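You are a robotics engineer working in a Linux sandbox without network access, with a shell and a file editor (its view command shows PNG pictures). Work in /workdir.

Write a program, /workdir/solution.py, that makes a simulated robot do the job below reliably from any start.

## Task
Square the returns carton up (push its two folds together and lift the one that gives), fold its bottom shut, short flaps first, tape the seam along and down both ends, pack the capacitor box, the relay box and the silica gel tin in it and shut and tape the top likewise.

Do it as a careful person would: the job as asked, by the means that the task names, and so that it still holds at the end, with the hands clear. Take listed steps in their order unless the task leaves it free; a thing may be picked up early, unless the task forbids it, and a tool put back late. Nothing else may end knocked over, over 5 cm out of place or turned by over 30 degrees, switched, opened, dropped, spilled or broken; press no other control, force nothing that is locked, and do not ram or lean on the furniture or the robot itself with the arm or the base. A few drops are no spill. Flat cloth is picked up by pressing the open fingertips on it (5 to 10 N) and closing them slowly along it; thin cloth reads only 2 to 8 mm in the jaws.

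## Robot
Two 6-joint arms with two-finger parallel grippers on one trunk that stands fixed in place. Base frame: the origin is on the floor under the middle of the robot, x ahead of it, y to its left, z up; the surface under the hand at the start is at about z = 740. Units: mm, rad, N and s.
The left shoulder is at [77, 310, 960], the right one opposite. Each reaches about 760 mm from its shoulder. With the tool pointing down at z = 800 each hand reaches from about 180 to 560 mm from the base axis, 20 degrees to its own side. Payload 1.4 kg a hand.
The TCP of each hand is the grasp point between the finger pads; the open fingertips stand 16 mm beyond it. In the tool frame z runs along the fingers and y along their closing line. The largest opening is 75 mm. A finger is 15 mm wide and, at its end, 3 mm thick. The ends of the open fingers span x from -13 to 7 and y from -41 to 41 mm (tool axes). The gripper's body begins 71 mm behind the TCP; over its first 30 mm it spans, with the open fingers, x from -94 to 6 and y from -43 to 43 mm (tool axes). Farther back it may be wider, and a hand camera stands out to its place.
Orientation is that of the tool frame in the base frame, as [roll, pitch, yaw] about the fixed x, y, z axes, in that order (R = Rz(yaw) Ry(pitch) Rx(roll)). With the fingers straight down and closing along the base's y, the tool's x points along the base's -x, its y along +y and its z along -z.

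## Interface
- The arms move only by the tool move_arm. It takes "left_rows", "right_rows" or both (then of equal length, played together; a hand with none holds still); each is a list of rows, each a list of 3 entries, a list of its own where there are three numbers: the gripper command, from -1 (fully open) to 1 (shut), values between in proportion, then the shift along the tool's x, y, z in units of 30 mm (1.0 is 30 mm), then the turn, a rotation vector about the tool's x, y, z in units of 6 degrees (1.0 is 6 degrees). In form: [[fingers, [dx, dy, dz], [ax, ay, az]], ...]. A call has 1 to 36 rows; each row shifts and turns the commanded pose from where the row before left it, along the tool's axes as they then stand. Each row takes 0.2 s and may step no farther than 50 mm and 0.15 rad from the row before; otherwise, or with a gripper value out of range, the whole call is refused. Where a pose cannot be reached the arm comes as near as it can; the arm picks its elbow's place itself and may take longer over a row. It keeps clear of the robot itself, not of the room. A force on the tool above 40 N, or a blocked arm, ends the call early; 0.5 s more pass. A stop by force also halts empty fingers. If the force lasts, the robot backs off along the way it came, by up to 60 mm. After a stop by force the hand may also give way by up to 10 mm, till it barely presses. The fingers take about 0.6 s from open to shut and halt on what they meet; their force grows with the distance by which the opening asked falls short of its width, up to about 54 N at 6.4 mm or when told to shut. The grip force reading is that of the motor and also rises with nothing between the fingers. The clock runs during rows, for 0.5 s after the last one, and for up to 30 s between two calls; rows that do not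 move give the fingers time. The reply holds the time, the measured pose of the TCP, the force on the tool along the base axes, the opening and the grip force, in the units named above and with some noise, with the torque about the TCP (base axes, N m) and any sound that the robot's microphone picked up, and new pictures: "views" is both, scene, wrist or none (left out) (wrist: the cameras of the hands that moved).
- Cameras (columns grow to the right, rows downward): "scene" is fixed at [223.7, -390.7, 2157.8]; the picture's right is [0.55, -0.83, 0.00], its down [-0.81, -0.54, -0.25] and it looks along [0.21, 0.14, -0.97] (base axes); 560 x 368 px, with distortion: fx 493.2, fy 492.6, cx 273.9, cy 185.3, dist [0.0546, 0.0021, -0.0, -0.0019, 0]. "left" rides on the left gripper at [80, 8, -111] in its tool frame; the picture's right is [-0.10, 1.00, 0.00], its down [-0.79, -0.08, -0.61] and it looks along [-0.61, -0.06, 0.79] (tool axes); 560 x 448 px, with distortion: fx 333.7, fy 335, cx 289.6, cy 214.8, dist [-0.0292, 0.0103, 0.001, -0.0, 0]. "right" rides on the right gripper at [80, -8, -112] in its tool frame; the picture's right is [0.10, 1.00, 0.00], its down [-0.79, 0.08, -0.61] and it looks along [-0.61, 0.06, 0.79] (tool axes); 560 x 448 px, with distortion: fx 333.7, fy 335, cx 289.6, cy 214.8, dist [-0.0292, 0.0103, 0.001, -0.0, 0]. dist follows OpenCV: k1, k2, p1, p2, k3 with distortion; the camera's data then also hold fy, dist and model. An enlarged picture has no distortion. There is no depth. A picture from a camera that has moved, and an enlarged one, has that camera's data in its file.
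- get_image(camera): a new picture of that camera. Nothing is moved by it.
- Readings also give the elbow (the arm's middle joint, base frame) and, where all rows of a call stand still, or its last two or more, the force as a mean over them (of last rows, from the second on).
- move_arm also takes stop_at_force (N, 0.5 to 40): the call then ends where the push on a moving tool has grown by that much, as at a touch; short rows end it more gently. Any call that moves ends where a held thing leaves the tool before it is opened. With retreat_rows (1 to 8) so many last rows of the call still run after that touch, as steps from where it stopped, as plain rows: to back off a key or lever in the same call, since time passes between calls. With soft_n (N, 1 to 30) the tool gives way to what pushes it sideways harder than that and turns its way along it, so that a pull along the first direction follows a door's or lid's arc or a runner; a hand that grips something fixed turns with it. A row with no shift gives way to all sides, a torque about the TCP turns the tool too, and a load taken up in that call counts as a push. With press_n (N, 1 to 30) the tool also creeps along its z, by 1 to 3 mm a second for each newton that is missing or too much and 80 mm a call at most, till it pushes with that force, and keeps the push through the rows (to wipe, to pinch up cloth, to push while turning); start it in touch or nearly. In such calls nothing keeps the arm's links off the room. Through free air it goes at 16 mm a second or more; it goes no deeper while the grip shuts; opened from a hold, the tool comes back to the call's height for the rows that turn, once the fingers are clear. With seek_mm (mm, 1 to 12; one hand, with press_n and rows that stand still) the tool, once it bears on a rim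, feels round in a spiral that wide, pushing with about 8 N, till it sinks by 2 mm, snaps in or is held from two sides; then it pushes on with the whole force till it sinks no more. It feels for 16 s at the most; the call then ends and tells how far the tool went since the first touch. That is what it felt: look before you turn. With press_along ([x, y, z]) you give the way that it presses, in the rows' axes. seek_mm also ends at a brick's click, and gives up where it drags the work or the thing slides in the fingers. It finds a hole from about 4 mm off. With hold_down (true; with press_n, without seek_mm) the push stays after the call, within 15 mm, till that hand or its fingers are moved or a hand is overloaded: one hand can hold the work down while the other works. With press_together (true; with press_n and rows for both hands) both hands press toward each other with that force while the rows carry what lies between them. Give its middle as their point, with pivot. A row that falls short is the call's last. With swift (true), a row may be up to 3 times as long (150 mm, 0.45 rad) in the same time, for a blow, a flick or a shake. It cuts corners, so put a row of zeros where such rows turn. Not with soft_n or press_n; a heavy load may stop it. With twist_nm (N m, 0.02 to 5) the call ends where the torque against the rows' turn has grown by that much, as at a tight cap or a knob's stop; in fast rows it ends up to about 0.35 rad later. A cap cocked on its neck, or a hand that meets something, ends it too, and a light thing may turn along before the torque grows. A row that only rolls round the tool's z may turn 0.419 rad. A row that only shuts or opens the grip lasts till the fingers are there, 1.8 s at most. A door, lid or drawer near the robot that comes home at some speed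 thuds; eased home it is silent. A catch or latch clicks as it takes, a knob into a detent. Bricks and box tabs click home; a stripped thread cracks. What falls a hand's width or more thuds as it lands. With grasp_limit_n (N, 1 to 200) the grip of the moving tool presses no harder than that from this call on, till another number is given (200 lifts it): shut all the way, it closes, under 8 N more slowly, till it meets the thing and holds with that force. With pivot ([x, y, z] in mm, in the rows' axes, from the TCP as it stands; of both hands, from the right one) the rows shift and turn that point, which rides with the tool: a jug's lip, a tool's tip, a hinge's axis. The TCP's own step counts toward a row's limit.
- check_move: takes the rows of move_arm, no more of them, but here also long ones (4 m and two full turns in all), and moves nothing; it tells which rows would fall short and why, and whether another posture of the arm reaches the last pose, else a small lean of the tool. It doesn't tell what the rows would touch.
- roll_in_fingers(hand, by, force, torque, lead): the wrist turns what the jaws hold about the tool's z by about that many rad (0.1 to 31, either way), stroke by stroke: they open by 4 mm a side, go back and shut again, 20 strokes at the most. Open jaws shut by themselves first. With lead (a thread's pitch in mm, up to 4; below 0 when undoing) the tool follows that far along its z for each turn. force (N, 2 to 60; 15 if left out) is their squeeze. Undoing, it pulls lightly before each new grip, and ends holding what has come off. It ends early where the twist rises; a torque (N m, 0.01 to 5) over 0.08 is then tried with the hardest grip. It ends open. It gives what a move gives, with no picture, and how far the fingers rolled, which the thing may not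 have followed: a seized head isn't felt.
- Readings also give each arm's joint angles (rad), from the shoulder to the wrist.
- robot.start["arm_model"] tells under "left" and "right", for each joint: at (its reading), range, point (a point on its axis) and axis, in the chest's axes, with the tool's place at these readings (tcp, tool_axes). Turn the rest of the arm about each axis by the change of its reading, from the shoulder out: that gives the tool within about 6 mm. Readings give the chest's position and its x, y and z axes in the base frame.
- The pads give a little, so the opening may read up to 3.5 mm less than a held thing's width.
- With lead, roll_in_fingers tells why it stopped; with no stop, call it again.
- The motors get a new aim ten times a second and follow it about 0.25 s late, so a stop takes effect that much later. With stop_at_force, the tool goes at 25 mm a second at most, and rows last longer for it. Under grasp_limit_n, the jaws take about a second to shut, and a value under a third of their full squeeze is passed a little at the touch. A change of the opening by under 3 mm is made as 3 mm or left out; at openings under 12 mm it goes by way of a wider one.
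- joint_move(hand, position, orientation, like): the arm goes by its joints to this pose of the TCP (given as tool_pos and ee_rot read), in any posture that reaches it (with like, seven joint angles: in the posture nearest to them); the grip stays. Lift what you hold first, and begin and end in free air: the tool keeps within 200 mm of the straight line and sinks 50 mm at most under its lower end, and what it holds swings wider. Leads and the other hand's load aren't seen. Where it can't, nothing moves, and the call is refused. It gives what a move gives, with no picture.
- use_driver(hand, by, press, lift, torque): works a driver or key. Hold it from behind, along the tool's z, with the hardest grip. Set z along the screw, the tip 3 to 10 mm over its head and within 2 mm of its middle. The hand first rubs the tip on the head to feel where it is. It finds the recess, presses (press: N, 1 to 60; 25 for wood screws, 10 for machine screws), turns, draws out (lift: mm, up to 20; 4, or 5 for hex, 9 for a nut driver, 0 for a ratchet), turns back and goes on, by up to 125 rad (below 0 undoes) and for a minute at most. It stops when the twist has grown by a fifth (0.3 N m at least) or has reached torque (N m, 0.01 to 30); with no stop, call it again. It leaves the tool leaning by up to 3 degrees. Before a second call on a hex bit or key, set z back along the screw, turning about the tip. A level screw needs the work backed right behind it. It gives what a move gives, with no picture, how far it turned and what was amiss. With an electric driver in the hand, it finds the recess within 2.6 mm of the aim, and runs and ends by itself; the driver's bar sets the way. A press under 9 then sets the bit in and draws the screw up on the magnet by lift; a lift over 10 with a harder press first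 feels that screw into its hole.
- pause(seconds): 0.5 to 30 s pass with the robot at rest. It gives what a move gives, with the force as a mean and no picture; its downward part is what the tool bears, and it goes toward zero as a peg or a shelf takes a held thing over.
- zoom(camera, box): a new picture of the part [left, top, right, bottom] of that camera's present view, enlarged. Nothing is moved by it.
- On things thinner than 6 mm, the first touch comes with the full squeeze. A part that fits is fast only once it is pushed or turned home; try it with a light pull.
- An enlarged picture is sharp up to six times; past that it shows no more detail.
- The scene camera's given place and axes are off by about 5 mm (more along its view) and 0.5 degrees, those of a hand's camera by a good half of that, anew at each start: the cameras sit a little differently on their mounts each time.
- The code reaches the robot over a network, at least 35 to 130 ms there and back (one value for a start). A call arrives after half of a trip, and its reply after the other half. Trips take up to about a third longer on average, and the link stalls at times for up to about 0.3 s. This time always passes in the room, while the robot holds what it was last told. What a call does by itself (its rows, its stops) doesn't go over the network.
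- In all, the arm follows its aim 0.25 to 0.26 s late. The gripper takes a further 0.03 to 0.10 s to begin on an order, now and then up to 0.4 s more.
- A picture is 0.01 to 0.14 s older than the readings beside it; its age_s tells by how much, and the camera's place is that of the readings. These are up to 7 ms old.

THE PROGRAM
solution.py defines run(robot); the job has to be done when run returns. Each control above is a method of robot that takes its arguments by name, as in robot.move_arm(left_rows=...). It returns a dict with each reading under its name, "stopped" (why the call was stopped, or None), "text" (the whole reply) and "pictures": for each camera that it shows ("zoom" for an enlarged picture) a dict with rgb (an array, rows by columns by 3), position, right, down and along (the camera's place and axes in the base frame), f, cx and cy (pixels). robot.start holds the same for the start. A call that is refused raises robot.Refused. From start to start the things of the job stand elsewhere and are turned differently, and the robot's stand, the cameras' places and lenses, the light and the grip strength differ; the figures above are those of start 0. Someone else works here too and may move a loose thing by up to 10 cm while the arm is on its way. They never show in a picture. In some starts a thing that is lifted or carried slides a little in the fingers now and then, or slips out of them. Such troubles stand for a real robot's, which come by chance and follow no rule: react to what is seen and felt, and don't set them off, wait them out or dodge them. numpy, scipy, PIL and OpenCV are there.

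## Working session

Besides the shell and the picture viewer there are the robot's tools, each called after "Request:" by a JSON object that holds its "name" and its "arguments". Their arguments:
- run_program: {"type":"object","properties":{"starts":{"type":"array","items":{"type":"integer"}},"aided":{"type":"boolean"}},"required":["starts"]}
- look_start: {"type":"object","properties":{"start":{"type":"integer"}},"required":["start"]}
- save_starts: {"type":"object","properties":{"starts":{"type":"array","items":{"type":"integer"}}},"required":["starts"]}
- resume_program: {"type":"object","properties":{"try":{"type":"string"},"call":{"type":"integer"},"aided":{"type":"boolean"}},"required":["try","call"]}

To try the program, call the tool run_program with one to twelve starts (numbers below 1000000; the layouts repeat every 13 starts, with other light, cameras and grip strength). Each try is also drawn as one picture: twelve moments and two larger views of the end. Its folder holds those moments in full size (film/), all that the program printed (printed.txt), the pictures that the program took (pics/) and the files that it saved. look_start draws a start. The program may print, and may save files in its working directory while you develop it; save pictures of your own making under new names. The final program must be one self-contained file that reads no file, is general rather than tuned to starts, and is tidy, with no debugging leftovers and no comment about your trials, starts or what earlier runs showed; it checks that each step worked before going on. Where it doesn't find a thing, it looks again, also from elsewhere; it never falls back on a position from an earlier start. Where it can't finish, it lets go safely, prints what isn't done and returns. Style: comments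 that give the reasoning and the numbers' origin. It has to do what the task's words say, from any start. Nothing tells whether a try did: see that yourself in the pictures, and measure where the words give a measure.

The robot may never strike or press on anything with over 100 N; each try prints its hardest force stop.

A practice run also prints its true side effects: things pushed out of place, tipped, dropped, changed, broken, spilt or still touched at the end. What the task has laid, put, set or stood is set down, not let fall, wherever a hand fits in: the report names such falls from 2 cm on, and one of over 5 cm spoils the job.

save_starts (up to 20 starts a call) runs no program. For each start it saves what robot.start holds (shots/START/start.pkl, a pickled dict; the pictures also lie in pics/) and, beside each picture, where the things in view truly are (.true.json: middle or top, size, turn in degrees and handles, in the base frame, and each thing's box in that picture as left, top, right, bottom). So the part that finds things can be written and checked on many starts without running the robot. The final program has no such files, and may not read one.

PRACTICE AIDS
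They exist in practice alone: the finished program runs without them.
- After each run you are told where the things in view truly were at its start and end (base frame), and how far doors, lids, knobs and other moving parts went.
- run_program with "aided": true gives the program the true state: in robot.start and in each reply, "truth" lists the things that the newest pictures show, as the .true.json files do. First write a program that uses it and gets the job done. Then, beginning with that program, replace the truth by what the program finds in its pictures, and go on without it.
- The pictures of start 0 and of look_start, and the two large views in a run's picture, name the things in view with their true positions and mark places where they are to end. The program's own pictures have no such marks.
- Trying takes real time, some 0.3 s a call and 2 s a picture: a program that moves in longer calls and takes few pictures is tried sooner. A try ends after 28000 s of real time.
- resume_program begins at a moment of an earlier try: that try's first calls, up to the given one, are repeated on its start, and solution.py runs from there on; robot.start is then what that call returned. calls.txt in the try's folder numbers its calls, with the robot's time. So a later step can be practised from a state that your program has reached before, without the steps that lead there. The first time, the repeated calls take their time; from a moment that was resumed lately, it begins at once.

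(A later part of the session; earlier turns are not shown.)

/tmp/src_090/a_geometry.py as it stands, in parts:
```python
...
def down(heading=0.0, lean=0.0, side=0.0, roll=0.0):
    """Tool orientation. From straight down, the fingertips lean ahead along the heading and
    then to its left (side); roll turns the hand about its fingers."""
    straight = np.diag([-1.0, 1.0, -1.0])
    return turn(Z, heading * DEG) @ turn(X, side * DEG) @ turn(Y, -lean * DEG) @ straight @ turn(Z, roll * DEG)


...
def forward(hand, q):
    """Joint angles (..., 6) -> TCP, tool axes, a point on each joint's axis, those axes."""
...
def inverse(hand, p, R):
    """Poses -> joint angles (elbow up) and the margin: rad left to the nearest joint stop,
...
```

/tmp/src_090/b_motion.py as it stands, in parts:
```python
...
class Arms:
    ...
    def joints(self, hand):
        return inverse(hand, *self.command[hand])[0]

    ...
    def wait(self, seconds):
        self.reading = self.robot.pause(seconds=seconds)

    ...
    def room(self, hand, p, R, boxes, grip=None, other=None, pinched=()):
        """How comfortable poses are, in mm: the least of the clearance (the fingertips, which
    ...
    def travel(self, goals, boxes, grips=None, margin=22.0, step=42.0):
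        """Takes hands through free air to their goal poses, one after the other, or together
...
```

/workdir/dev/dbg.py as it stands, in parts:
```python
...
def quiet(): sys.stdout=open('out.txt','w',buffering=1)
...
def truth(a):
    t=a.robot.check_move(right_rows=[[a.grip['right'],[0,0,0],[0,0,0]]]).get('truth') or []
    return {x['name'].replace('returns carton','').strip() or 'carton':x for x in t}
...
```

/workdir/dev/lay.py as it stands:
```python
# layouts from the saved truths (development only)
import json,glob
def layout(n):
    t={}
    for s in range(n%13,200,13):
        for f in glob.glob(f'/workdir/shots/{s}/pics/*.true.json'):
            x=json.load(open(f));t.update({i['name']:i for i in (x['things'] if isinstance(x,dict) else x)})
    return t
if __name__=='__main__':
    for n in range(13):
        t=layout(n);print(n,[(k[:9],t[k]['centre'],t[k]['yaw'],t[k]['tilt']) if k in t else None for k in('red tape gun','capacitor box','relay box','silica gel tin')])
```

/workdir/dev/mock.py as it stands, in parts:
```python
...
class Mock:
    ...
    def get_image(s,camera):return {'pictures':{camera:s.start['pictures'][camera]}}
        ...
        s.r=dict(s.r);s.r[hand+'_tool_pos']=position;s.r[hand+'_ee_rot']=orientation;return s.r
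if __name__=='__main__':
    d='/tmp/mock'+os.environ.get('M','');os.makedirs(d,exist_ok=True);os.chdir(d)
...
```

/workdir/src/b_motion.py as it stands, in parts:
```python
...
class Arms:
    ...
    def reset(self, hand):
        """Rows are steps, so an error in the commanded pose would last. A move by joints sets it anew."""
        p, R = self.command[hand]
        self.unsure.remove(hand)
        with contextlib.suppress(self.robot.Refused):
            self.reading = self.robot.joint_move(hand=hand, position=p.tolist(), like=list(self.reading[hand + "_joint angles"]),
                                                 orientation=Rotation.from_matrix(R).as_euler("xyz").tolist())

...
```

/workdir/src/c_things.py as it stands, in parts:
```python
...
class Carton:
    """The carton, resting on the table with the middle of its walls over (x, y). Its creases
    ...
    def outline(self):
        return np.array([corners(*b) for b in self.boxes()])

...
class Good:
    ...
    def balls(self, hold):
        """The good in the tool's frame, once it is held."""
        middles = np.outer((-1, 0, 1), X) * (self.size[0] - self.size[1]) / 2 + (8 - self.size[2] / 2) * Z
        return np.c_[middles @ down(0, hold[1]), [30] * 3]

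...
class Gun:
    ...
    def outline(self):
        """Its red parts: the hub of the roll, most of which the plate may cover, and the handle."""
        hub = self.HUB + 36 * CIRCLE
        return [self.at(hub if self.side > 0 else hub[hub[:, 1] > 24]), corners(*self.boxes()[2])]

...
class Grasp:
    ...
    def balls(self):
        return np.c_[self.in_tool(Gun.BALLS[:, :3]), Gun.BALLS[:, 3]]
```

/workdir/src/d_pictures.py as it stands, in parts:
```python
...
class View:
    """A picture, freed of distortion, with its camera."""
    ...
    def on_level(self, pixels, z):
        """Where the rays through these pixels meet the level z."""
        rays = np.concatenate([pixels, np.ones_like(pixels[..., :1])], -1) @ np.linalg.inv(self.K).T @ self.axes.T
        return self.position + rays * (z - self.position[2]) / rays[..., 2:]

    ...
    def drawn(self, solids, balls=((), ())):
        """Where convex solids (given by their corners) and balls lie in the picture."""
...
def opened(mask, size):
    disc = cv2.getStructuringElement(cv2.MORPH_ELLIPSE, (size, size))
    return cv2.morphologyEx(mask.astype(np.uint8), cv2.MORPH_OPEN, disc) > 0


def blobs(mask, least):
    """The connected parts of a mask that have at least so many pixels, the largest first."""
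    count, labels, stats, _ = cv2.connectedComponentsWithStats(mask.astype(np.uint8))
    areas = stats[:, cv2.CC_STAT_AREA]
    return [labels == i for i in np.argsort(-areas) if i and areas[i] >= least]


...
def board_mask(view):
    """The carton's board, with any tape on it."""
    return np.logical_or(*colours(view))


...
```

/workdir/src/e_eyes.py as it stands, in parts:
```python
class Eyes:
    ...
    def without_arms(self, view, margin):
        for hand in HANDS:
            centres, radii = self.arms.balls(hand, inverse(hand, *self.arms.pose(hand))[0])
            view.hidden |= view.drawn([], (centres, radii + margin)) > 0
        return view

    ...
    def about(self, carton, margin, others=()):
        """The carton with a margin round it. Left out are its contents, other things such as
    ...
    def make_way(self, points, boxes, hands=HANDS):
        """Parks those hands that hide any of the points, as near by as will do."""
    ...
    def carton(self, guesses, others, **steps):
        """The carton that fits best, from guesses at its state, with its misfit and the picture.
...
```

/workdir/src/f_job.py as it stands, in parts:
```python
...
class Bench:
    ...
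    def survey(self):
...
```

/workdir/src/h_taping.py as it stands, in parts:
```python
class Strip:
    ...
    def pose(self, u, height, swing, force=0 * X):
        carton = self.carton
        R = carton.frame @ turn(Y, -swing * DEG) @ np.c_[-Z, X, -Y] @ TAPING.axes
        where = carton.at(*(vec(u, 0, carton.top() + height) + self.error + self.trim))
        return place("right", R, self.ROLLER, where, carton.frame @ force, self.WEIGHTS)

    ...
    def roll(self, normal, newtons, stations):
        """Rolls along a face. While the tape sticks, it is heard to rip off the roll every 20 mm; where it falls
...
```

View /tmp/a.png

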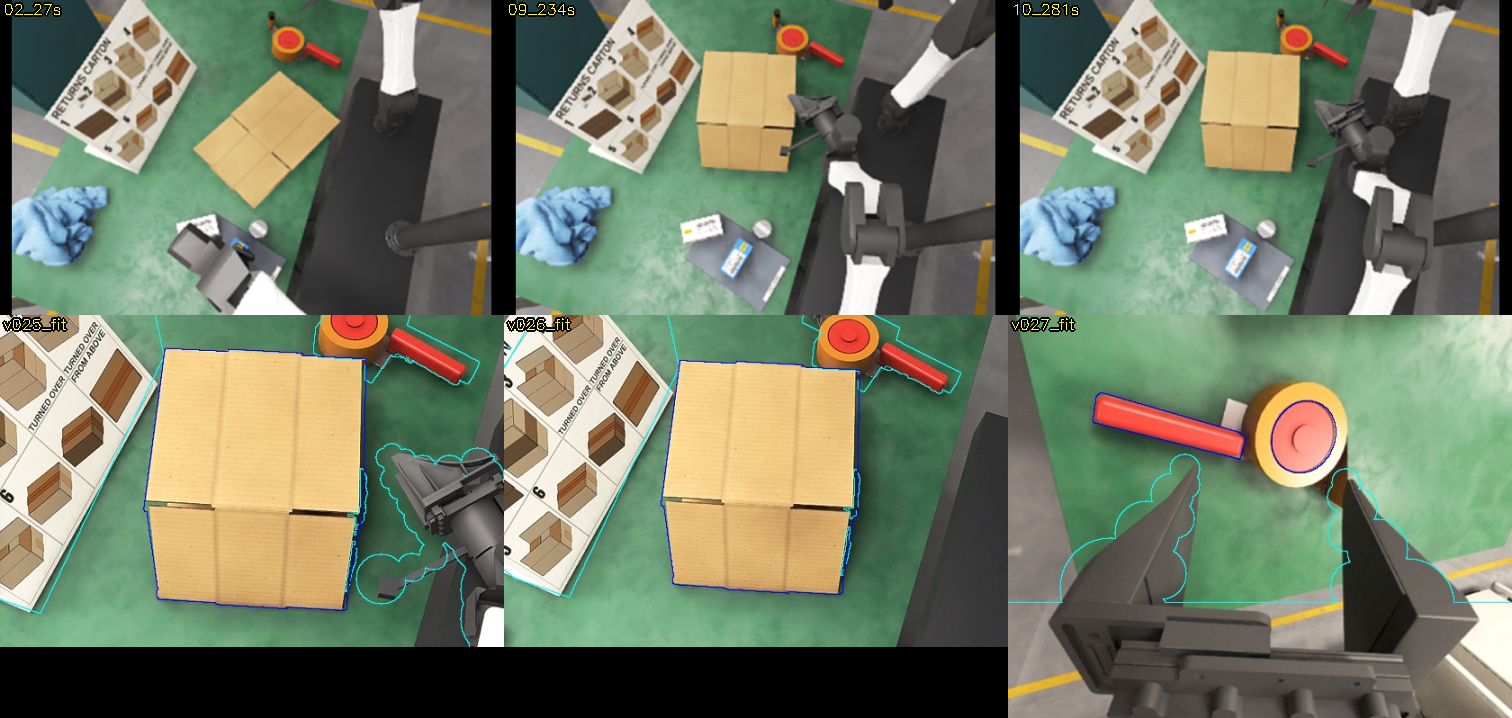

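```bash
cd /workdir; cat dev/dbg.py | head -80; cat dev/kin.py | head -30
```

```text
# development harness: loads the parts of the program and adds logging
import sys,glob,pickle,os
for _f in sorted(glob.glob('/workdir/src/*.py')):
    exec(compile(open(_f).read(),_f,'exec'),globals())
np.set_printoptions(precision=1,suppress=True,linewidth=170)
from lib import project,ray as _ray,onz
_play=Arms.play
WORLD=[]
def _logged(s,paths,settle=1,**k):
    for h,v in paths.items():
        q,m=inverse(h,np.array([a for a,b in v]),np.array([b for a,b in v]))
        if m.min()<.02:print('WARN reach',h,round(m.min(),2),q[m.argmin()]/DEG)
        d=box_gaps(s.balls(h,q),FIXED+WORLD);d[:,[0,1,2,3,10,11,12,13]]=99
        if d.min()<0 and 'stop_at_force' not in k:print('WARN hits',h,round(d.min()),'ball',np.unravel_index(d.argmin(),d.shape)[1],'row',np.unravel_index(d.argmin(),d.shape)[0],'of',len(v))
    n=max(len(v) for v in paths.values())
    B=[s.balls(h,np.array([inverse(h,*paths[h][min(i,len(paths[h])-1)])[0] if h in paths else s.joints(h) for i in range(n)])) for h in HANDS]
    if ball_gap(*B).min()<3:print('WARN arms',round(ball_gap(*B).min()))
    ok=_play(s,paths,settle,**k)
    ex=[l for l in s.reading['text'].split('\n') if l and not l.startswith(('clock','left_','right_','chest')) and 'allow a turn' not in l and 'as was asked' not in l and not re.fullmatch(r'stops so far: \d+.{0,25}',l)]
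    if ex:print('   |',*[e[:170] for e in ex])
    pickle.dump((dict(s.command),dict(s.grip),{k:v for k,v in s.reading.items() if k not in('pictures','truth')}),open('log.pkl','ab'))
    return ok
Arms.play=_logged
def quiet(): sys.stdout=open('out.txt','w',buffering=1)
def resumed(robot,run):
    a=Arms(robot);f=open(glob.glob(f'/workdir/runs/{run:03d}_*' if isinstance(run,int) else f'/workdir/runs/{run}')[0]+'/log.pkl','rb')
    try:
        while True:
            x=pickle.load(f);c,r=x[0],x[-1];g=x[1] if len(x)==3 else {h:1 for h in HANDS}
            if r['clock']<=robot.start['clock']+.3:a.command,a.grip=c,g
    except EOFError:pass
    return a
def one(a,tag,hs=HANDS):
    o=f"{tag} t={a.reading['clock']:.0f}"
    for h in hs:
        o+=f" | {h[0]} {np.round(a.point(h)).astype(int)} e={np.round(a.pose(h)[0]-a.command[h][0]).astype(int)} F={np.round(a.force(h)).astype(int)}"
        if .5<a.width(h)<74:o+=f" w={a.width(h)}"
    print(o)
def truth(a):
    t=a.robot.check_move(right_rows=[[a.grip['right'],[0,0,0],[0,0,0]]]).get('truth') or []
    return {x['name'].replace('returns carton','').strip() or 'carton':x for x in t}
def state(a,tag='',gun=False):
    t=truth(a);o=[]
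    for n,x in sorted(t.items()):
        if 'now' in x:
            if abs(x['now'])>=2 and n!='back wall' and not(n=='right wall' and 'left wall' in t):o.append(''.join(w[0] for w in n.replace('back','k').split()).upper()+f"={x['now']:.0f}")
        elif n=='carton' or gun and 'gun' in n:o.append(f"{n[-3:]}={np.array(x['centre']).astype(int)} y{x['yaw']:.0f} t{x['tilt']}")
        elif 'tape' in n and 'gun' not in n:o.append(str(x))
    print('   S',tag,*o);return t
_n=[0]
def save(a,p,name):
    _n[0]+=1;f=f'v{_n[0]:02d}_{name}';cv2.imwrite(f+'.png',p['rgb'][:,:,::-1]);pickle.dump((p,{k:v for k,v in a.reading.items() if k!='pictures'}),open(f+'.pkl','wb'))
def look(a,pt,size=400,name='s'):
    if not hasattr(a,'sc'):a.sc=a.robot.start['pictures'].get('scene') or a.robot.get_image(camera='scene')['pictures']['scene']
    c=a.sc;u=project(c,pt);w=size*c['f']/((pt-c['position'])@c['along'])/2;hh,ww=c['rgb'].shape[:2];w2=min(w*ww/hh,ww/2);w=min(w,hh/2)
    x=np.clip(u[0],w2,ww-w2);y=np.clip(u[1],w,hh-w)
    save(a,a.robot.zoom(camera='scene',box=[int(x-w2),int(y-w),int(x+w2),int(y+w)])['pictures']['zoom'],name)
def wrist(a,h,name='w'): save(a,a.robot.get_image(camera=h)['pictures'][h],name)
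def sleeve(O,M,th=90,bot=(0,0,0,0),top=(0,0,0,0)):
    import geo
    return [b[:3] for b in geo.carton(O,M,th,bot,top)]
def variant():
    # the n-th try since dev/var was emptied
    if os.getcwd()=='/tmp/mock':return int(os.environ.get('V',0))
    for k in range(99):
        try:os.mkdir(f'/workdir/dev/var/{k}');print('variant',k,os.getcwd());return k
        except FileExistsError:pass
MOCK=os.getcwd().startswith('/tmp/mock')
import numpy as np
from scipy.spatial.transform import Rotation as Ro
np.set_printoptions(precision=1,suppress=True,linewidth=170)
def A(*a): return np.array(a,float)
def unit(v):
    v=np.asarray(v,float); return v/np.linalg.norm(v)
def rot(axis,a): return Ro.from_rotvec(unit(axis)*a).as_matrix()
X,Y,Z=np.eye(3)
D=np.pi/180
def Rz(a): return rot(Z,a)
def Ry(a): return rot(Y,a)
def Rx(a): return rot(X,a)
def rv(R): return Ro.from_matrix(R).as_rotvec()
R_FWD=np.array([[0,0,1],[0,1,0],[-1,0,0]],float)
LO=A(-2.583,-1.536,0.035,-1.536,-1.536,-2.059); HI=A(3.019,2.059,3.054,1.536,1.536,2.059)
SIDE={'left':1,'right':-1}
def canon(h,q):
    s=-SIDE[h]
    return A(s*q[0],q[1],q[3],q[4],-s*(q[5]-np.pi/2),s*q[6])
def uncanon(h,c):
    s=-SIDE[h]
    return [s*c[0],c[1],0.0,c[2],c[3],-s*c[4]+np.pi/2,s*c[5]]
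def fk(h,c,full=False):
    o=A(60,300*SIDE[h],960)
    R1=Rz(c[0]); p2=o+R1@A(20,0,0)
    R2=R1@Ry(c[1]); p3=p2+R2@A(0,0,264)
    R3=R2@Ry(c[2]-np.pi/2); p4=p3+R3@A(245,0,60)
    R4=R3@Ry(c[3]); p5=p4+R4@A(74,0,0)
    R5=R4@Rz(c[4]); R6=R5@Rx(c[5])
    R=R6@R_FWD; p=p5+R@A(44,0,166.3)
```

```bash
cd /workdir; cat > solution.py <<'EOF'
import sys; sys.path.insert(0,'/workdir/dev')
from har import *
def run(robot):
    quiet();VERB[0]=0;job=Job(robot);J[0]=job;job.survey();a=job.arms;out=[];T=truth(a)
    boxes=job.boxes()+[box((500,0,740),(700,1600,160))]
    for hand in HANDS:
        job.eyes.make_way(job.carton.outline()+150*Z,boxes,[OTHER[hand]])
        R=np.array([down(h,l,s,r) for h in range(-120,121,20) for l in range(-15,76,15) for s in(0,-20,20,-40,40) for r in (0,)]*2)
        d=np.repeat([190,280],len(R)//2)[:,None];aim=np.c_[-.35*d,0*d,d]
        p=job.carton.at(-60*SIDE[hand],0,0)-np.einsum('nij,nj->ni',R,aim)
        ok=(a.room(hand,p,R,boxes,-1,a.balls(OTHER[hand]))>14)&((R@vec(-.7,0,.7))[:,2]<-.45);p,R=p[ok],R[ok];q=inverse(hand,p,R)[0]
        pick=[int(np.abs(q-q.mean(0)).sum(1).argmin())]
        for _ in range(11):pick.append(int(np.min([np.linalg.norm(q-q[i],axis=1) for i in pick],0).argmax()))
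        cur=a.joints(hand)
        while pick:
            i=min(pick,key=lambda i:np.abs(q[i]-cur).max());pick.remove(i);cur=q[i]
            try:a.travel({hand:(p[i],R[i])},boxes,{hand:-1})
            except Trouble as e:print(e);continue
            a.wait(.5);r=robot.get_image(camera=hand);v=View(r['pictures'][hand]);v.hidden[320:]=True;job.eyes.without_arms(v,3)
            out.append((hand,v,a.pose(hand),q[i],a.reading[hand+'_joint angles']));print(hand,(q[i]/DEG).round())
    v=job.eyes.about(job.carton,30)
    pickle.dump((out,T,job.carton,job.eyes.shift,v),open('cal.pkl','wb'))
EOF
cat dev/mocks.sh; ls runs/090_start105/ | head -3
```

```text
#!/bin/bash
# mocks.sh RUN STEP starts... : dry runs from checkpoints
export OMP_NUM_THREADS=1; r=$1; k=$2; shift 2
for s in "$@"; do ( M=$s CK=/workdir/runs/${r}_start$s/ck_$k.pkl python3 /workdir/dev/mock.py ${LAST:-6} > /tmp/mock_$s.log 2>&1 ) & done; wait
for s in "$@"; do echo "--- $s"; grep -E "${G:-Trying|GAVE|FAILED|DONE}" /tmp/mock$s/out.txt | uniq | cut -c1-200 | sed 's/np.float64//g'; grep -E "${W:-reach|Error}" /tmp/mock_$s.log | head -8 | cut -c1-130; done
calls.txt
ck_1.idx
ck_1.pkl
```

Request:
{"name": "run_program", "arguments": {"starts": [104,105,106,108,109,112], "aided": true}}

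```text
start 104: the program ran to its end; ended at 125 s after 91 calls; force stops 0; side effects: none; picture: runs/100_start104/film.png
truly, at the start (base frame, mm): capacitor box middle [608.0, 157.0, 769.0], turned 88.0 degrees; returns carton inside top [480.0, -129.0, 828.0], turned -115.0 degrees; relay box middle [476.0, 171.0, 766.0], turned -70.0 degrees; silica gel tin middle [333.0, 102.0, 767.0], turned -41.0 degrees; returns carton front bottom flap middle [435.0, -108.0, 742.0], turned to 0.0 degrees (shut 90.0, open 0.0); returns carton back bottom flap middle [364.0, -262.0, 752.0], turned to 0.0 degrees (shut 90.0, open 0.0); returns carton left bottom flap middle [453.0, -78.0, 749.0], turned to 0.0 degrees (shut 90.0, open 0.0); returns carton right bottom flap middle [352.0, -296.0, 745.0], turned to -0.0 degrees (shut 90.0, open 0.0); returns board middle [474.0, 170.0, 744.0], turned -70.0 degrees; returns carton back wall middle [449.0, -302.0, 752.0], turned to 178.0 degrees (shut 90.0, open 0.0); returns carton left wall middle [535.0, -116.0, 749.0], turned to 2.0 degrees (shut 90.0, open 0.0); returns carton right wall middle [434.0, -334.0, 745.0], turned to 2.0 degrees (shut 90.0, open 0.0); returns carton front top flap middle [605.0, -187.0, 742.0], turned to 0.0 degrees (shut 90.0, open 0.0); returns carton left top flap middle [617.0, -154.0, 749.0], turned to 0.0 degrees (shut 90.0, open 0.0); returns carton back top flap middle [534.0, -341.0, 752.0], turned to 0.0 degrees (shut 90.0, open 0.0); returns carton right top flap middle [516.0, -371.0, 745.0], turned to -0.0 degrees (shut 90.0, open 0.0)
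truly, at the end (base frame, mm): capacitor box middle [608.0, 157.0, 769.0], turned 88.0 degrees; returns carton inside top [479.0, -129.0, 828.0], turned -115.0 degrees; silica gel tin middle [333.0, 102.0, 767.0], turned -41.0 degrees; returns carton back wall middle [449.0, -302.0, 752.0], turned to 178.0 degrees (shut 90.0, open 0.0); returns carton back bottom flap middle [364.0, -263.0, 752.0], turned to 0.0 degrees (shut 90.0, open 0.0); returns carton left wall middle [535.0, -116.0, 749.0], turned to 2.0 degrees (shut 90.0, open 0.0); returns carton right wall middle [434.0, -334.0, 745.0], turned to 2.0 degrees (shut 90.0, open 0.0); returns carton front bottom flap middle [435.0, -108.0, 742.0], turned to -0.0 degrees (shut 90.0, open 0.0); returns carton back top flap middle [534.0, -341.0, 752.0], turned to 0.0 degrees (shut 90.0, open 0.0); returns carton front top flap middle [605.0, -187.0, 742.0], turned to -0.0 degrees (shut 90.0, open 0.0); returns carton left bottom flap middle [453.0, -78.0, 749.0], turned to 0.0 degrees (shut 90.0, open 0.0); returns carton right bottom flap middle [352.0, -296.0, 745.0], turned to 0.0 degrees (shut 90.0, open 0.0); returns carton left top flap middle [616.0, -153.0, 749.0], turned to 0.0 degrees (shut 90.0, open 0.0); returns carton right top flap middle [516.0, -371.0, 745.0], turned to 0.0 degrees (shut 90.0, open 0.0); returns board middle [474.0, 170.0, 744.0], turned -70.0 degrees; red tape gun middle [473.0, -597.0, 769.0], turned -4.0 degrees
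truly, parts that move: returns carton front bottom flap turns from 90 (shut) to 0 (open) degrees: 0 at the start, 0 to 0 on the way, -0 at the end; returns carton back bottom flap turns from 90 (shut) to 0 (open) degrees: 0 at the start, 0 to 0 on the way, 0 at the end; returns carton left bottom flap turns from 90 (shut) to 0 (open) degrees: 0 at the start, 0 to 0 on the way, 0 at the end; returns carton right bottom flap turns from 90 (shut) to 0 (open) degrees: -0 at the start, -0 to -0 on the way, 0 at the end; returns carton back wall turns from 90 (shut) to 0 (open) degrees: 178 at the start, 178 to 178 on the way, 178 at the end; returns carton left wall turns from 90 (shut) to 0 (open) degrees: 2 at the start, 2 to 2 on the way, 2 at the end; returns carton right wall turns from 90 (shut) to 0 (open) degrees: 2 at the start, 2 to 2 on the way, 2 at the end; returns carton front top flap turns from 90 (shut) to 0 (open) degrees: 0 at the start, 0 to 0 on the way, -0 at the end

start 105: the program ran to its end; ended at 121 s after 90 calls; force stops 0; side effects: none; picture: runs/100_start105/film.png
truly, at the start (base frame, mm): returns carton middle [414.0, -127.0, 742.0], turned -115.0 degrees; capacitor box middle [470.0, 149.0, 769.0], turned 34.0 degrees; returns carton inside top [374.0, -108.0, 828.0], turned -115.0 degrees; relay box middle [350.0, 190.0, 766.0], turned -103.0 degrees; silica gel tin middle [309.0, 97.0, 768.0], turned 163.0 degrees; returns board middle [348.0, 191.0, 744.0], turned -103.0 degrees; returns carton front bottom flap middle [330.0, -87.0, 742.0], turned to 0.0 degrees (shut 90.0, open 0.0); returns carton left bottom flap middle [348.0, -57.0, 749.0], turned to 0.0 degrees (shut 90.0, open 0.0); returns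 carton back bottom flap middle [257.0, -240.0, 752.0], turned to 0.0 degrees (shut 90.0, open 0.0); returns carton left wall middle [429.0, -95.0, 749.0], turned to 2.0 degrees (shut 90.0, open 0.0); returns carton back wall middle [341.0, -281.0, 752.0], turned to 178.0 degrees (shut 90.0, open 0.0); returns carton front top flap middle [499.0, -168.0, 742.0], turned to 0.0 degrees (shut 90.0, open 0.0); returns carton left top flap middle [511.0, -134.0, 749.0], turned to 0.0 degrees (shut 90.0, open 0.0); returns carton back top flap middle [426.0, -321.0, 752.0], turned to 0.0 degrees (shut 90.0, open 0.0)
truly, at the end (base frame, mm): returns carton middle [414.0, -127.0, 742.0], turned -115.0 degrees; capacitor box middle [470.0, 149.0, 769.0], turned 34.0 degrees; returns carton inside top [374.0, -108.0, 829.0], turned -115.0 degrees; relay box middle [350.0, 190.0, 766.0], turned -103.0 degrees; silica gel tin middle [309.0, 97.0, 768.0], turned 163.0 degrees; returns carton back bottom flap middle [257.0, -240.0, 752.0], turned to 0.0 degrees (shut 90.0, open 0.0); returns carton back wall middle [341.0, -281.0, 752.0], turned to 178.0 degrees (shut 90.0, open 0.0); returns carton front bottom flap middle [330.0, -87.0, 742.0], turned to 0.0 degrees (shut 90.0, open 0.0); returns carton left bottom flap middle [348.0, -57.0, 749.0], turned to 0.0 degrees (shut 90.0, open 0.0); returns carton left wall middle [429.0, -95.0, 749.0], turned to 2.0 degrees (shut 90.0, open 0.0); returns carton back top flap middle [426.0, -321.0, 751.0], turned to 0.4 degrees (shut 90.0, open 0.0); returns board middle [348.0, 191.0, 744.0], turned -103.0 degrees; returns carton front top flap middle [499.0, -168.0, 742.0], turned to 0.0 degrees (shut 90.0, open 0.0); returns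 carton left top flap middle [511.0, -134.0, 749.0], turned to 0.0 degrees (shut 90.0, open 0.0); red tape gun middle [379.0, -546.0, 769.0], turned -14.0 degrees
truly, parts that move: returns carton front bottom flap turns from 90 (shut) to 0 (open) degrees: 0 at the start, 0 to 0 on the way, 0 at the end; returns carton left bottom flap turns from 90 (shut) to 0 (open) degrees: 0 at the start, 0 to 0 on the way, 0 at the end; returns carton back bottom flap turns from 90 (shut) to 0 (open) degrees: 0 at the start, 0 to 0 on the way, 0 at the end; returns carton left wall turns from 90 (shut) to 0 (open) degrees: 2 at the start, 2 to 2 on the way, 2 at the end; returns carton back wall turns from 90 (shut) to 0 (open) degrees: 178 at the start, 178 to 178 on the way, 178 at the end; returns carton front top flap turns from 90 (shut) to 0 (open) degrees: 0 at the start, 0 to 0 on the way, 0 at the end; returns carton left top flap turns from 90 (shut) to 0 (open) degrees: 0 at the start, 0 to 0 on the way, 0 at the end; returns carton back top flap turns from 90 (shut) to 0 (open) degrees: 0 at the start, 0 to 0.4 on the way, 0.4 at the end

start 106: the program ran to its end; ended at 120 s after 90 calls; force stops 0; side effects: none; picture: runs/100_start106/film.png
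truly, at the start (base frame, mm): returns carton middle [487.0, -145.0, 742.0], turned -102.0 degrees; capacitor box middle [422.0, 82.0, 767.0], turned -87.0 degrees; returns carton inside top [443.0, -137.0, 828.0], turned -102.0 degrees; relay box middle [549.0, 168.0, 766.0], turned -68.0 degrees; silica gel tin middle [411.0, 208.0, 770.0], turned -26.0 degrees; returns carton back bottom flap middle [361.0, -293.0, 752.0], turned to 0.0 degrees (shut 90.0, open 0.0); returns carton front bottom flap middle [395.0, -127.0, 742.0], turned to 0.0 degrees (shut 90.0, open 0.0); returns carton left bottom flap middle [406.0, -93.0, 749.0], turned to 0.0 degrees (shut 90.0, open 0.0); returns carton back wall middle [453.0, -312.0, 752.0], turned to 178.0 degrees (shut 90.0, open 0.0); returns carton left wall middle [494.0, -111.0, 749.0], turned to 2.0 degrees (shut 90.0, open 0.0); returns carton back top flap middle [545.0, -331.0, 752.0], turned to 0.0 degrees (shut 90.0, open 0.0); returns board middle [547.0, 168.0, 744.0], turned -68.0 degrees; returns carton front top flap middle [579.0, -164.0, 742.0], turned to 0.0 degrees (shut 90.0, open 0.0); returns carton left top flap middle [582.0, -129.0, 749.0], turned to 0.0 degrees (shut 90.0, open 0.0)
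truly, at the end (base frame, mm): returns carton middle [487.0, -145.0, 742.0], turned -102.0 degrees; capacitor box middle [422.0, 82.0, 767.0], turned -87.0 degrees; returns carton inside top [443.0, -137.0, 828.0], turned -102.0 degrees; relay box middle [549.0, 168.0, 766.0], turned -68.0 degrees; silica gel tin middle [411.0, 208.0, 770.0], turned -26.0 degrees; returns carton back wall middle [453.0, -312.0, 752.0], turned to 178.0 degrees (shut 90.0, open 0.0); returns carton back top flap middle [545.0, -331.0, 752.0], turned to 0.0 degrees (shut 90.0, open 0.0); returns carton right bottom flap middle [358.0, -328.0, 745.0], turned to -0.0 degrees (shut 90.0, open 0.0); returns carton back bottom flap middle [361.0, -293.0, 752.0], turned to 0.0 degrees (shut 90.0, open 0.0); red tape gun middle [518.0, -605.0, 769.0], turned 21.0 degrees; returns carton front top flap middle [579.0, -164.0, 742.0], turned to 0.0 degrees (shut 90.0, open 0.0); returns carton front bottom flap middle [395.0, -127.0, 742.0], turned to 0.0 degrees (shut 90.0, open 0.0); returns carton left wall middle [494.0, -111.0, 749.0], turned to 2.0 degrees (shut 90.0, open 0.0); returns carton left top flap middle [582.0, -129.0, 749.0], turned to 0.0 degrees (shut 90.0, open 0.0); returns carton left bottom flap middle [406.0, -93.0, 749.0], turned to 0.0 degrees (shut 90.0, open 0.0); returns board middle [547.0, 168.0, 744.0], turned -68.0 degrees
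truly, parts that move: returns carton back bottom flap turns from 90 (shut) to 0 (open) degrees: 0 at the start, 0 to 0 on the way, 0 at the end; returns carton front bottom flap turns from 90 (shut) to 0 (open) degrees: 0 at the start, 0 to 0 on the way, 0 at the end; returns carton left bottom flap turns from 90 (shut) to 0 (open) degrees: 0 at the start, 0 to 0 on the way, 0 at the end; returns carton back wall turns from 90 (shut) to 0 (open) degrees: 178 at the start, 178 to 178 on the way, 178 at the end; returns carton left wall turns from 90 (shut) to 0 (open) degrees: 2 at the start, 2 to 2 on the way, 2 at the end; returns carton back top flap turns from 90 (shut) to 0 (open) degrees: 0 at the start, 0 to 0 on the way, 0 at the end; returns carton front top flap turns from 90 (shut) to 0 (open) degrees: 0 at the start, 0 to 0 on the way, 0 at the end; returns carton left top flap turns from 90 (shut) to 0 (open) degrees: 0 at the start, 0 to 0 on the way, 0 at the end

start 108: the program ran to its end; ended at 133 s after 94 calls; force stops 0; side effects: none; picture: runs/100_start108/film.png
truly, at the start (base frame, mm): returns carton middle [429.0, -274.0, 742.0], turned -98.0 degrees; capacitor box middle [499.0, -38.0, 769.0], turned -115.0 degrees; returns carton inside top [385.0, -268.0, 828.0], turned -98.0 degrees; relay box middle [448.0, 64.0, 766.0], turned -110.0 degrees; silica gel tin middle [293.0, 137.0, 763.0], turned 147.0 degrees; returns carton left bottom flap middle [345.0, -227.0, 749.0], turned to 0.0 degrees (shut 90.0, open 0.0); returns carton front bottom flap middle [336.0, -261.0, 742.0], turned to 0.0 degrees (shut 90.0, open 0.0); returns carton left wall middle [434.0, -239.0, 749.0], turned to 2.0 degrees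 (shut 90.0, open 0.0); returns carton back bottom flap middle [312.0, -429.0, 752.0], turned to 0.0 degrees (shut 90.0, open 0.0); returns carton back wall middle [405.0, -442.0, 752.0], turned to 178.0 degrees (shut 90.0, open 0.0); returns carton left top flap middle [523.0, -252.0, 749.0], turned to 0.0 degrees (shut 90.0, open 0.0); returns carton front top flap middle [522.0, -288.0, 742.0], turned to 0.0 degrees (shut 90.0, open 0.0); returns carton back top flap middle [498.0, -456.0, 752.0], turned to 0.0 degrees (shut 90.0, open 0.0); returns board middle [446.0, 65.0, 744.0], turned -110.0 degrees
truly, at the end (base frame, mm): returns carton middle [429.0, -274.0, 742.0], turned -98.0 degrees; capacitor box middle [499.0, -38.0, 769.0], turned -115.0 degrees; returns carton inside top [385.0, -268.0, 828.0], turned -98.0 degrees; relay box middle [448.0, 64.0, 766.0], turned -110.0 degrees; silica gel tin middle [293.0, 137.0, 763.0], turned 147.0 degrees; returns carton back bottom flap middle [312.0, -429.0, 752.0], turned to 0.0 degrees (shut 90.0, open 0.0); returns carton right bottom flap middle [311.0, -464.0, 745.0], turned to -0.0 degrees (shut 90.0, open 0.0); returns carton back wall middle [405.0, -442.0, 752.0], turned to 178.0 degrees (shut 90.0, open 0.0); returns carton front bottom flap middle [336.0, -261.0, 742.0], turned to 0.0 degrees (shut 90.0, open 0.0); returns carton left bottom flap middle [345.0, -227.0, 749.0], turned to 0.0 degrees (shut 90.0, open 0.0); returns carton left wall middle [434.0, -239.0, 749.0], turned to 2.0 degrees (shut 90.0, open 0.0); returns carton back top flap middle [498.0, -456.0, 752.0], turned to 0.0 degrees (shut 90.0, open 0.0); returns carton front top flap middle [522.0, -288.0, 742.0], turned to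 0.0 degrees (shut 90.0, open 0.0); returns carton left top flap middle [523.0, -252.0, 749.0], turned to 0.0 degrees (shut 90.0, open 0.0); returns board middle [446.0, 65.0, 744.0], turned -110.0 degrees; red tape gun middle [442.0, -699.0, 769.0], turned 9.0 degrees
truly, parts that move: returns carton left bottom flap turns from 90 (shut) to 0 (open) degrees: 0 at the start, 0 to 0 on the way, 0 at the end; returns carton front bottom flap turns from 90 (shut) to 0 (open) degrees: 0 at the start, 0 to 0 on the way, 0 at the end; returns carton left wall turns from 90 (shut) to 0 (open) degrees: 2 at the start, 2 to 2 on the way, 2 at the end; returns carton back bottom flap turns from 90 (shut) to 0 (open) degrees: 0 at the start, 0 to 0 on the way, 0 at the end; returns carton back wall turns from 90 (shut) to 0 (open) degrees: 178 at the start, 178 to 178 on the way, 178 at the end; returns carton left top flap turns from 90 (shut) to 0 (open) degrees: 0 at the start, 0 to 0 on the way, 0 at the end; returns carton front top flap turns from 90 (shut) to 0 (open) degrees: 0 at the start, 0 to 0 on the way, 0 at the end; returns carton back top flap turns from 90 (shut) to 0 (open) degrees: 0 at the start, 0 to 0 on the way, 0 at the end

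start 109: the program ran to its end; ended at 122 s after 90 calls; force stops 0; side effects: none; picture: runs/100_start109/film.png
truly, at the start (base frame, mm): returns carton middle [468.0, -130.0, 742.0], turned -85.0 degrees; capacitor box middle [630.0, 83.0, 769.0], turned -83.0 degrees; returns carton inside top [424.0, -133.0, 828.0], turned -85.0 degrees; relay box middle [538.0, 147.0, 766.0], turned -92.0 degrees; silica gel tin middle [425.0, 216.0, 771.0], turned 142.0 degrees; returns carton front bottom flap middle [375.0, -137.0, 742.0], turned to 0.0 degrees (shut 90.0, open 0.0); returns carton left bottom flap middle [376.0, -102.0, 749.0], turned to 0.0 degrees (shut 90.0, open 0.0); returns carton back bottom flap middle [389.0, -306.0, 752.0], turned to 0.0 degrees (shut 90.0, open 0.0); returns carton left wall middle [466.0, -95.0, 749.0], turned to 2.0 degrees (shut 90.0, open 0.0); returns board middle [536.0, 147.0, 744.0], turned -92.0 degrees; returns carton back wall middle [482.0, -299.0, 752.0], turned to 178.0 degrees (shut 90.0, open 0.0); returns carton left top flap middle [555.0, -87.0, 749.0], turned to 0.0 degrees (shut 90.0, open 0.0); returns carton front top flap middle [562.0, -122.0, 742.0], turned to 0.0 degrees (shut 90.0, open 0.0); returns carton back top flap middle [576.0, -291.0, 752.0], turned to 0.0 degrees (shut 90.0, open 0.0)
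truly, at the end (base frame, mm): returns carton middle [469.0, -129.0, 742.0], turned -85.0 degrees; capacitor box middle [630.0, 83.0, 769.0], turned -83.0 degrees; returns carton inside top [424.0, -133.0, 828.0], turned -85.0 degrees; relay box middle [538.0, 147.0, 766.0], turned -92.0 degrees; silica gel tin middle [425.0, 216.0, 771.0], turned 142.0 degrees; returns carton back wall middle [482.0, -299.0, 752.0], turned to 178.0 degrees (shut 90.0, open 0.0); returns carton back top flap middle [576.0, -291.0, 752.0], turned to 0.0 degrees (shut 90.0, open 0.0); returns carton left wall middle [466.0, -94.0, 749.0], turned to 2.0 degrees (shut 90.0, open 0.0); returns carton front top flap middle [562.0, -122.0, 742.0], turned to 0.0 degrees (shut 90.0, open 0.0); returns carton back bottom flap middle [389.0, -306.0, 752.0], turned to 0.0 degrees (shut 90.0, open 0.0); returns carton left top flap middle [555.0, -87.0, 749.0], turned to 0.0 degrees (shut 90.0, open 0.0); returns carton front bottom flap middle [375.0, -137.0, 742.0], turned to 0.0 degrees (shut 90.0, open 0.0); returns carton left bottom flap middle [376.0, -102.0, 749.0], turned to 0.0 degrees (shut 90.0, open 0.0); red tape gun middle [549.0, -589.0, 769.0], turned 5.0 degrees; returns board middle [536.0, 147.0, 744.0], turned -92.0 degrees; leaflet middle [901.0, -217.0, 873.0], turned -90.0 degrees
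truly, parts that move: returns carton front bottom flap turns from 90 (shut) to 0 (open) degrees: 0 at the start, 0 to 0 on the way, 0 at the end; returns carton left bottom flap turns from 90 (shut) to 0 (open) degrees: 0 at the start, 0 to 0 on the way, 0 at the end; returns carton back bottom flap turns from 90 (shut) to 0 (open) degrees: 0 at the start, 0 to 0 on the way, 0 at the end; returns carton left wall turns from 90 (shut) to 0 (open) degrees: 2 at the start, 2 to 2 on the way, 2 at the end; returns carton back wall turns from 90 (shut) to 0 (open) degrees: 178 at the start, 178 to 178 on the way, 178 at the end; returns carton left top flap turns from 90 (shut) to 0 (open) degrees: 0 at the start, 0 to 0 on the way, 0 at the end; returns carton front top flap turns from 90 (shut) to 0 (open) degrees: 0 at the start, 0 to 0 on the way, 0 at the end; returns carton back top flap turns from 90 (shut) to 0 (open) degrees: 0 at the start, 0 to 0 on the way, 0 at the end

start 112: the program ran to its end; ended at 120 s after 91 calls; force stops 0; side effects: none; picture: runs/100_start112/film.png
truly, at the start (base frame, mm): returns carton middle [435.0, -224.0, 742.0], turned -92.0 degrees; capacitor box middle [573.0, 7.0, 769.0], turned 3.0 degrees; returns carton inside top [390.0, -223.0, 828.0], turned -92.0 degrees; relay box middle [480.0, 104.0, 766.0], turned -108.0 degrees; silica gel tin middle [401.0, 77.0, 771.0], turned 65.0 degrees; returns carton front bottom flap middle [341.0, -221.0, 742.0], turned to 0.0 degrees (shut 90.0, open 0.0); returns carton left bottom flap middle [346.0, -186.0, 749.0], turned to 0.0 degrees (shut 90.0, open 0.0); returns carton back bottom flap middle [335.0, -391.0, 752.0], turned to 0.0 degrees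 (shut 90.0, open 0.0); returns carton left wall middle [436.0, -189.0, 749.0], turned to 2.0 degrees (shut 90.0, open 0.0); returns carton back wall middle [428.0, -394.0, 752.0], turned to 178.0 degrees (shut 90.0, open 0.0); returns carton left top flap middle [526.0, -193.0, 749.0], turned to 0.0 degrees (shut 90.0, open 0.0); returns carton front top flap middle [528.0, -228.0, 742.0], turned to 0.0 degrees (shut 90.0, open 0.0); returns carton back top flap middle [522.0, -398.0, 752.0], turned to 0.0 degrees (shut 90.0, open 0.0); returns board middle [478.0, 105.0, 744.0], turned -108.0 degrees
truly, at the end (base frame, mm): returns carton middle [435.0, -224.0, 742.0], turned -92.0 degrees; capacitor box middle [573.0, 7.0, 769.0], turned 3.0 degrees; returns carton inside top [390.0, -223.0, 828.0], turned -92.0 degrees; relay box middle [480.0, 104.0, 766.0], turned -108.0 degrees; silica gel tin middle [401.0, 77.0, 771.0], turned 65.0 degrees; returns carton left wall middle [436.0, -189.0, 749.0], turned to 2.0 degrees (shut 90.0, open 0.0); returns carton front top flap middle [528.0, -228.0, 742.0], turned to 0.0 degrees (shut 90.0, open 0.0); returns carton left top flap middle [526.0, -193.0, 749.0], turned to 0.0 degrees (shut 90.0, open 0.0); returns carton front bottom flap middle [341.0, -221.0, 742.0], turned to 0.0 degrees (shut 90.0, open 0.0); returns carton left bottom flap middle [346.0, -186.0, 749.0], turned to 0.0 degrees (shut 90.0, open 0.0); returns carton back wall middle [428.0, -394.0, 752.0], turned to 178.0 degrees (shut 90.0, open 0.0); returns carton back top flap middle [522.0, -398.0, 752.0], turned to 0.0 degrees (shut 90.0, open 0.0); returns carton back bottom flap middle [335.0, -391.0, 752.0], turned to 0.0 degrees (shut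 90.0, open 0.0); returns board middle [478.0, 105.0, 744.0], turned -108.0 degrees; red tape gun middle [469.0, -650.0, 769.0], turned 8.0 degrees; leaflet middle [859.0, -295.0, 873.0], turned -106.0 degrees
truly, parts that move: returns carton front bottom flap turns from 90 (shut) to 0 (open) degrees: 0 at the start, 0 to 0 on the way, 0 at the end; returns carton left bottom flap turns from 90 (shut) to 0 (open) degrees: 0 at the start, 0 to 0 on the way, 0 at the end; returns carton back bottom flap turns from 90 (shut) to 0 (open) degrees: 0 at the start, 0 to 0 on the way, 0 at the end; returns carton left wall turns from 90 (shut) to 0 (open) degrees: 2 at the start, 2 to 2 on the way, 2 at the end; returns carton back wall turns from 90 (shut) to 0 (open) degrees: 178 at the start, 178 to 178 on the way, 178 at the end; returns carton left top flap turns from 90 (shut) to 0 (open) degrees: 0 at the start, 0 to 0 on the way, 0 at the end; returns carton front top flap turns from 90 (shut) to 0 (open) degrees: 0 at the start, 0 to 0 on the way, 0 at the end; returns carton back top flap turns from 90 (shut) to 0 (open) degrees: 0 at the start, 0 to 0 on the way, 0 at the end
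```

```bash
cd /workdir; cat > dev/cal.py <<'EOF'
import sys;sys.path.insert(0,'/workdir/dev')
from dbg import *
import __main__,dbg
def load(s):
    out,T,c,shift,v=pickle.load(open(f'/workdir/runs/100_start{s}/cal.pkl','rb'))
    g=lambda n:vec(*T[n]['centre'])
    mid=(g('back wall')*2+g('back top flap')+g('back bottom flap')+2*g('front top flap')+2*g('front bottom flap'))/8
    d=g('back top flap')-g('back bottom flap')+g('front top flap')-g('front bottom flap')
    return out,Carton(mid[0],mid[1],np.degrees(np.arctan2(d[1],d[0])),pitch=0,skew=2),c,shift,v
def edge(v):
    m=opened(board_mask(v)&~v.hidden,5);b=blobs(m,3000)
    if not b:return np.zeros((0,2)),m
    b=cv2.morphologyEx(b[0].astype(np.uint8),cv2.MORPH_CLOSE,np.ones((15,15)))
    c=max(cv2.findContours(b,cv2.RETR_EXTERNAL,cv2.CHAIN_APPROX_NONE)[0],key=len)[:,0]
    bad=cv2.dilate(np.pad(v.hidden,1,constant_values=True).astype(np.uint8),np.ones((15,15)))[1:-1,1:-1]
    c=c[bad[c[:,1],c[:,0]]==0];return c[::4].astype(float),b
def moved(v,pose,pose2):
    import copy;w=copy.copy(v);D=pose2[1]@pose[1].T;w.position=pose2[0]+D@(v.position-pose[0]);w.axes=D@v.axes;return w
def dist(w,pts,c):
    # on the table's plane, mm
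    P=c.outline().reshape(-1,3);r=P-w.position;P=w.position+r*(747-w.position[2])/r[:,2:]
    H=cv2.convexHull(np.float32(P[:,:2]),returnPoints=False)[:,0];H=P[H,:2];e=np.roll(H,-1,0)-H;n=np.c_[e[:,1],-e[:,0]]/np.linalg.norm(e,axis=1)[:,None]
    n*=np.sign(((H-H.mean(0))*n).sum(1))[:,None]
    Q=w.on_level(pts,747);return ((Q[:,None,:2]-H)*n).sum(-1).max(1)*300/np.linalg.norm(Q-w.position,axis=1)
if __name__=='__main__':
  for s in (104,105,106,108,109,112):
    out,true,c,shift,sv=load(s);print(s,'true',round(true.x),round(true.y),round(true.yaw,1),'est',round(c.x),round(c.y),round(c.yaw,1),shift)
    ims=[]
    for hand in HANDS:
        data=[(v,pose,inverse(hand,*pose)[0],edge(v)[0]) for h,v,pose,q,_ in out if h==hand]
        def res(x,sel=None):
            o=[]
            for v,pose,q,pts in data:
                if len(pts):o.append(dist(moved(v,forward(hand,q)[:2],forward(hand,q+x[:6]*DEG)[:2]),pts,true))
            return o
        r0=res(np.zeros(6));x=least_squares(lambda x:np.r_[np.concatenate(res(x)),x*.3],np.zeros(6),loss='soft_l1',f_scale=2).x
        print(' ',hand,x.round(2).tolist(),'\n    before',np.array([np.median(abs(r)) for r in r0]),'\n    after ',np.array([np.median(abs(r)) for r in res(x)]))
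        for v,pose,q,pts in data:
            im=v.rgb[:,:,::-1].copy()
            for w,col in((v,(255,0,0)),(moved(v,forward(hand,q)[:2],forward(hand,q+x*DEG)[:2]),(0,0,255))):
                m=w.drawn([true.outline().reshape(-1,3)]);im[cv2.dilate(m,np.ones((3,3)))>m]=col
            for p in pts:cv2.circle(im,np.int32(p).tolist(),2,(0,255,0),-1)
            ims.append(cv2.resize(im[:340],None,fx=.45,fy=.45,interpolation=cv2.INTER_AREA))
    ims+=[ims[0]*0]*(-len(ims)%6);cv2.imwrite(f'/tmp/c{s}.png',np.vstack([np.hstack(ims[i:i+6]) for i in range(0,len(ims),6)]))
EOF
export OMP_NUM_THREADS=1; time python3 dev/cal.py
```

```text
104 true 484 -225 -24.8 est 487 -226 -25.2 [ 8.1  7.4 -0. ]
  left [0.84, -1.46, 2.13, -0.56, -1.77, -1.52] 
    before [ 5.2  4.5  5.7  6.1  7.6  4.9  8.1  4.9  9.5 11.2  4.2  7. ] 
    after  [1.5 1.  1.7 0.9 0.7 3.1 3.8 0.8 2.1 2.6 2.6 1.4]
  right [-0.84, -0.83, 0.12, 0.67, 0.2, 2.73] 
    before [3.7 6.8 6.4 2.1 1.9 3.  2.7 3.5 3.1 3.9 3.6 4.8] 
    after  [1.5 2.  2.3 2.2 1.9 1.8 2.1 2.2 1.2 3.1 1.2 3.1]
105 true 378 -204 -25.6 est 394 -197 -25.7 [21.5  4.5 -0. ]
  left [-1.56, -4.04, 4.4, -6.87, -0.44, -0.35] 
    before [53.8 20.2 32.9 36.  39.6 23.6 29.9 15.8 28.  14.7 13.1 22.2] 
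    after  [ 2.5  2.7  3.   6.8  1.2  3.2  2.1 10.1  5.6  2.6  8.3  0.8]
  right [0.12, -0.67, -0.37, -0.09, 0.07, 3.41] 
    before [3.2 7.5 4.9 6.6 8.5 5.5 6.8 5.  4.7 8.3 3.3 9.7] 
    after  [1.2 3.3 3.6 3.7 1.8 1.  1.2 2.5 1.8 2.5 1.4 4.9]Traceback (most recent call last):
  File "/workdir/dev/cal.py", line 27, in <module>
    out,true,c,shift,sv=load(s);print(s,'true',round(true.x),round(true.y),round(true.yaw,1),'est',round(c.x),round(c.y),round(c.yaw,1),shift)
                        ~~~~^^^
  File "/workdir/dev/cal.py", line 7, in load
    mid=(g('back wall')*2+g('back top flap')+g('back bottom flap')+2*g('front top flap')+2*g('front bottom flap'))/8
                                                                     ~^^^^^^^^^^^^^^^^^^
  File "/workdir/dev/cal.py", line 6, in <lambda>
    g=lambda n:vec(*T[n]['centre'])
                    ~^^^
KeyError: 'front top flap'

real	0m4.652s
user	0m4.281s
sys	0m0.186s
```

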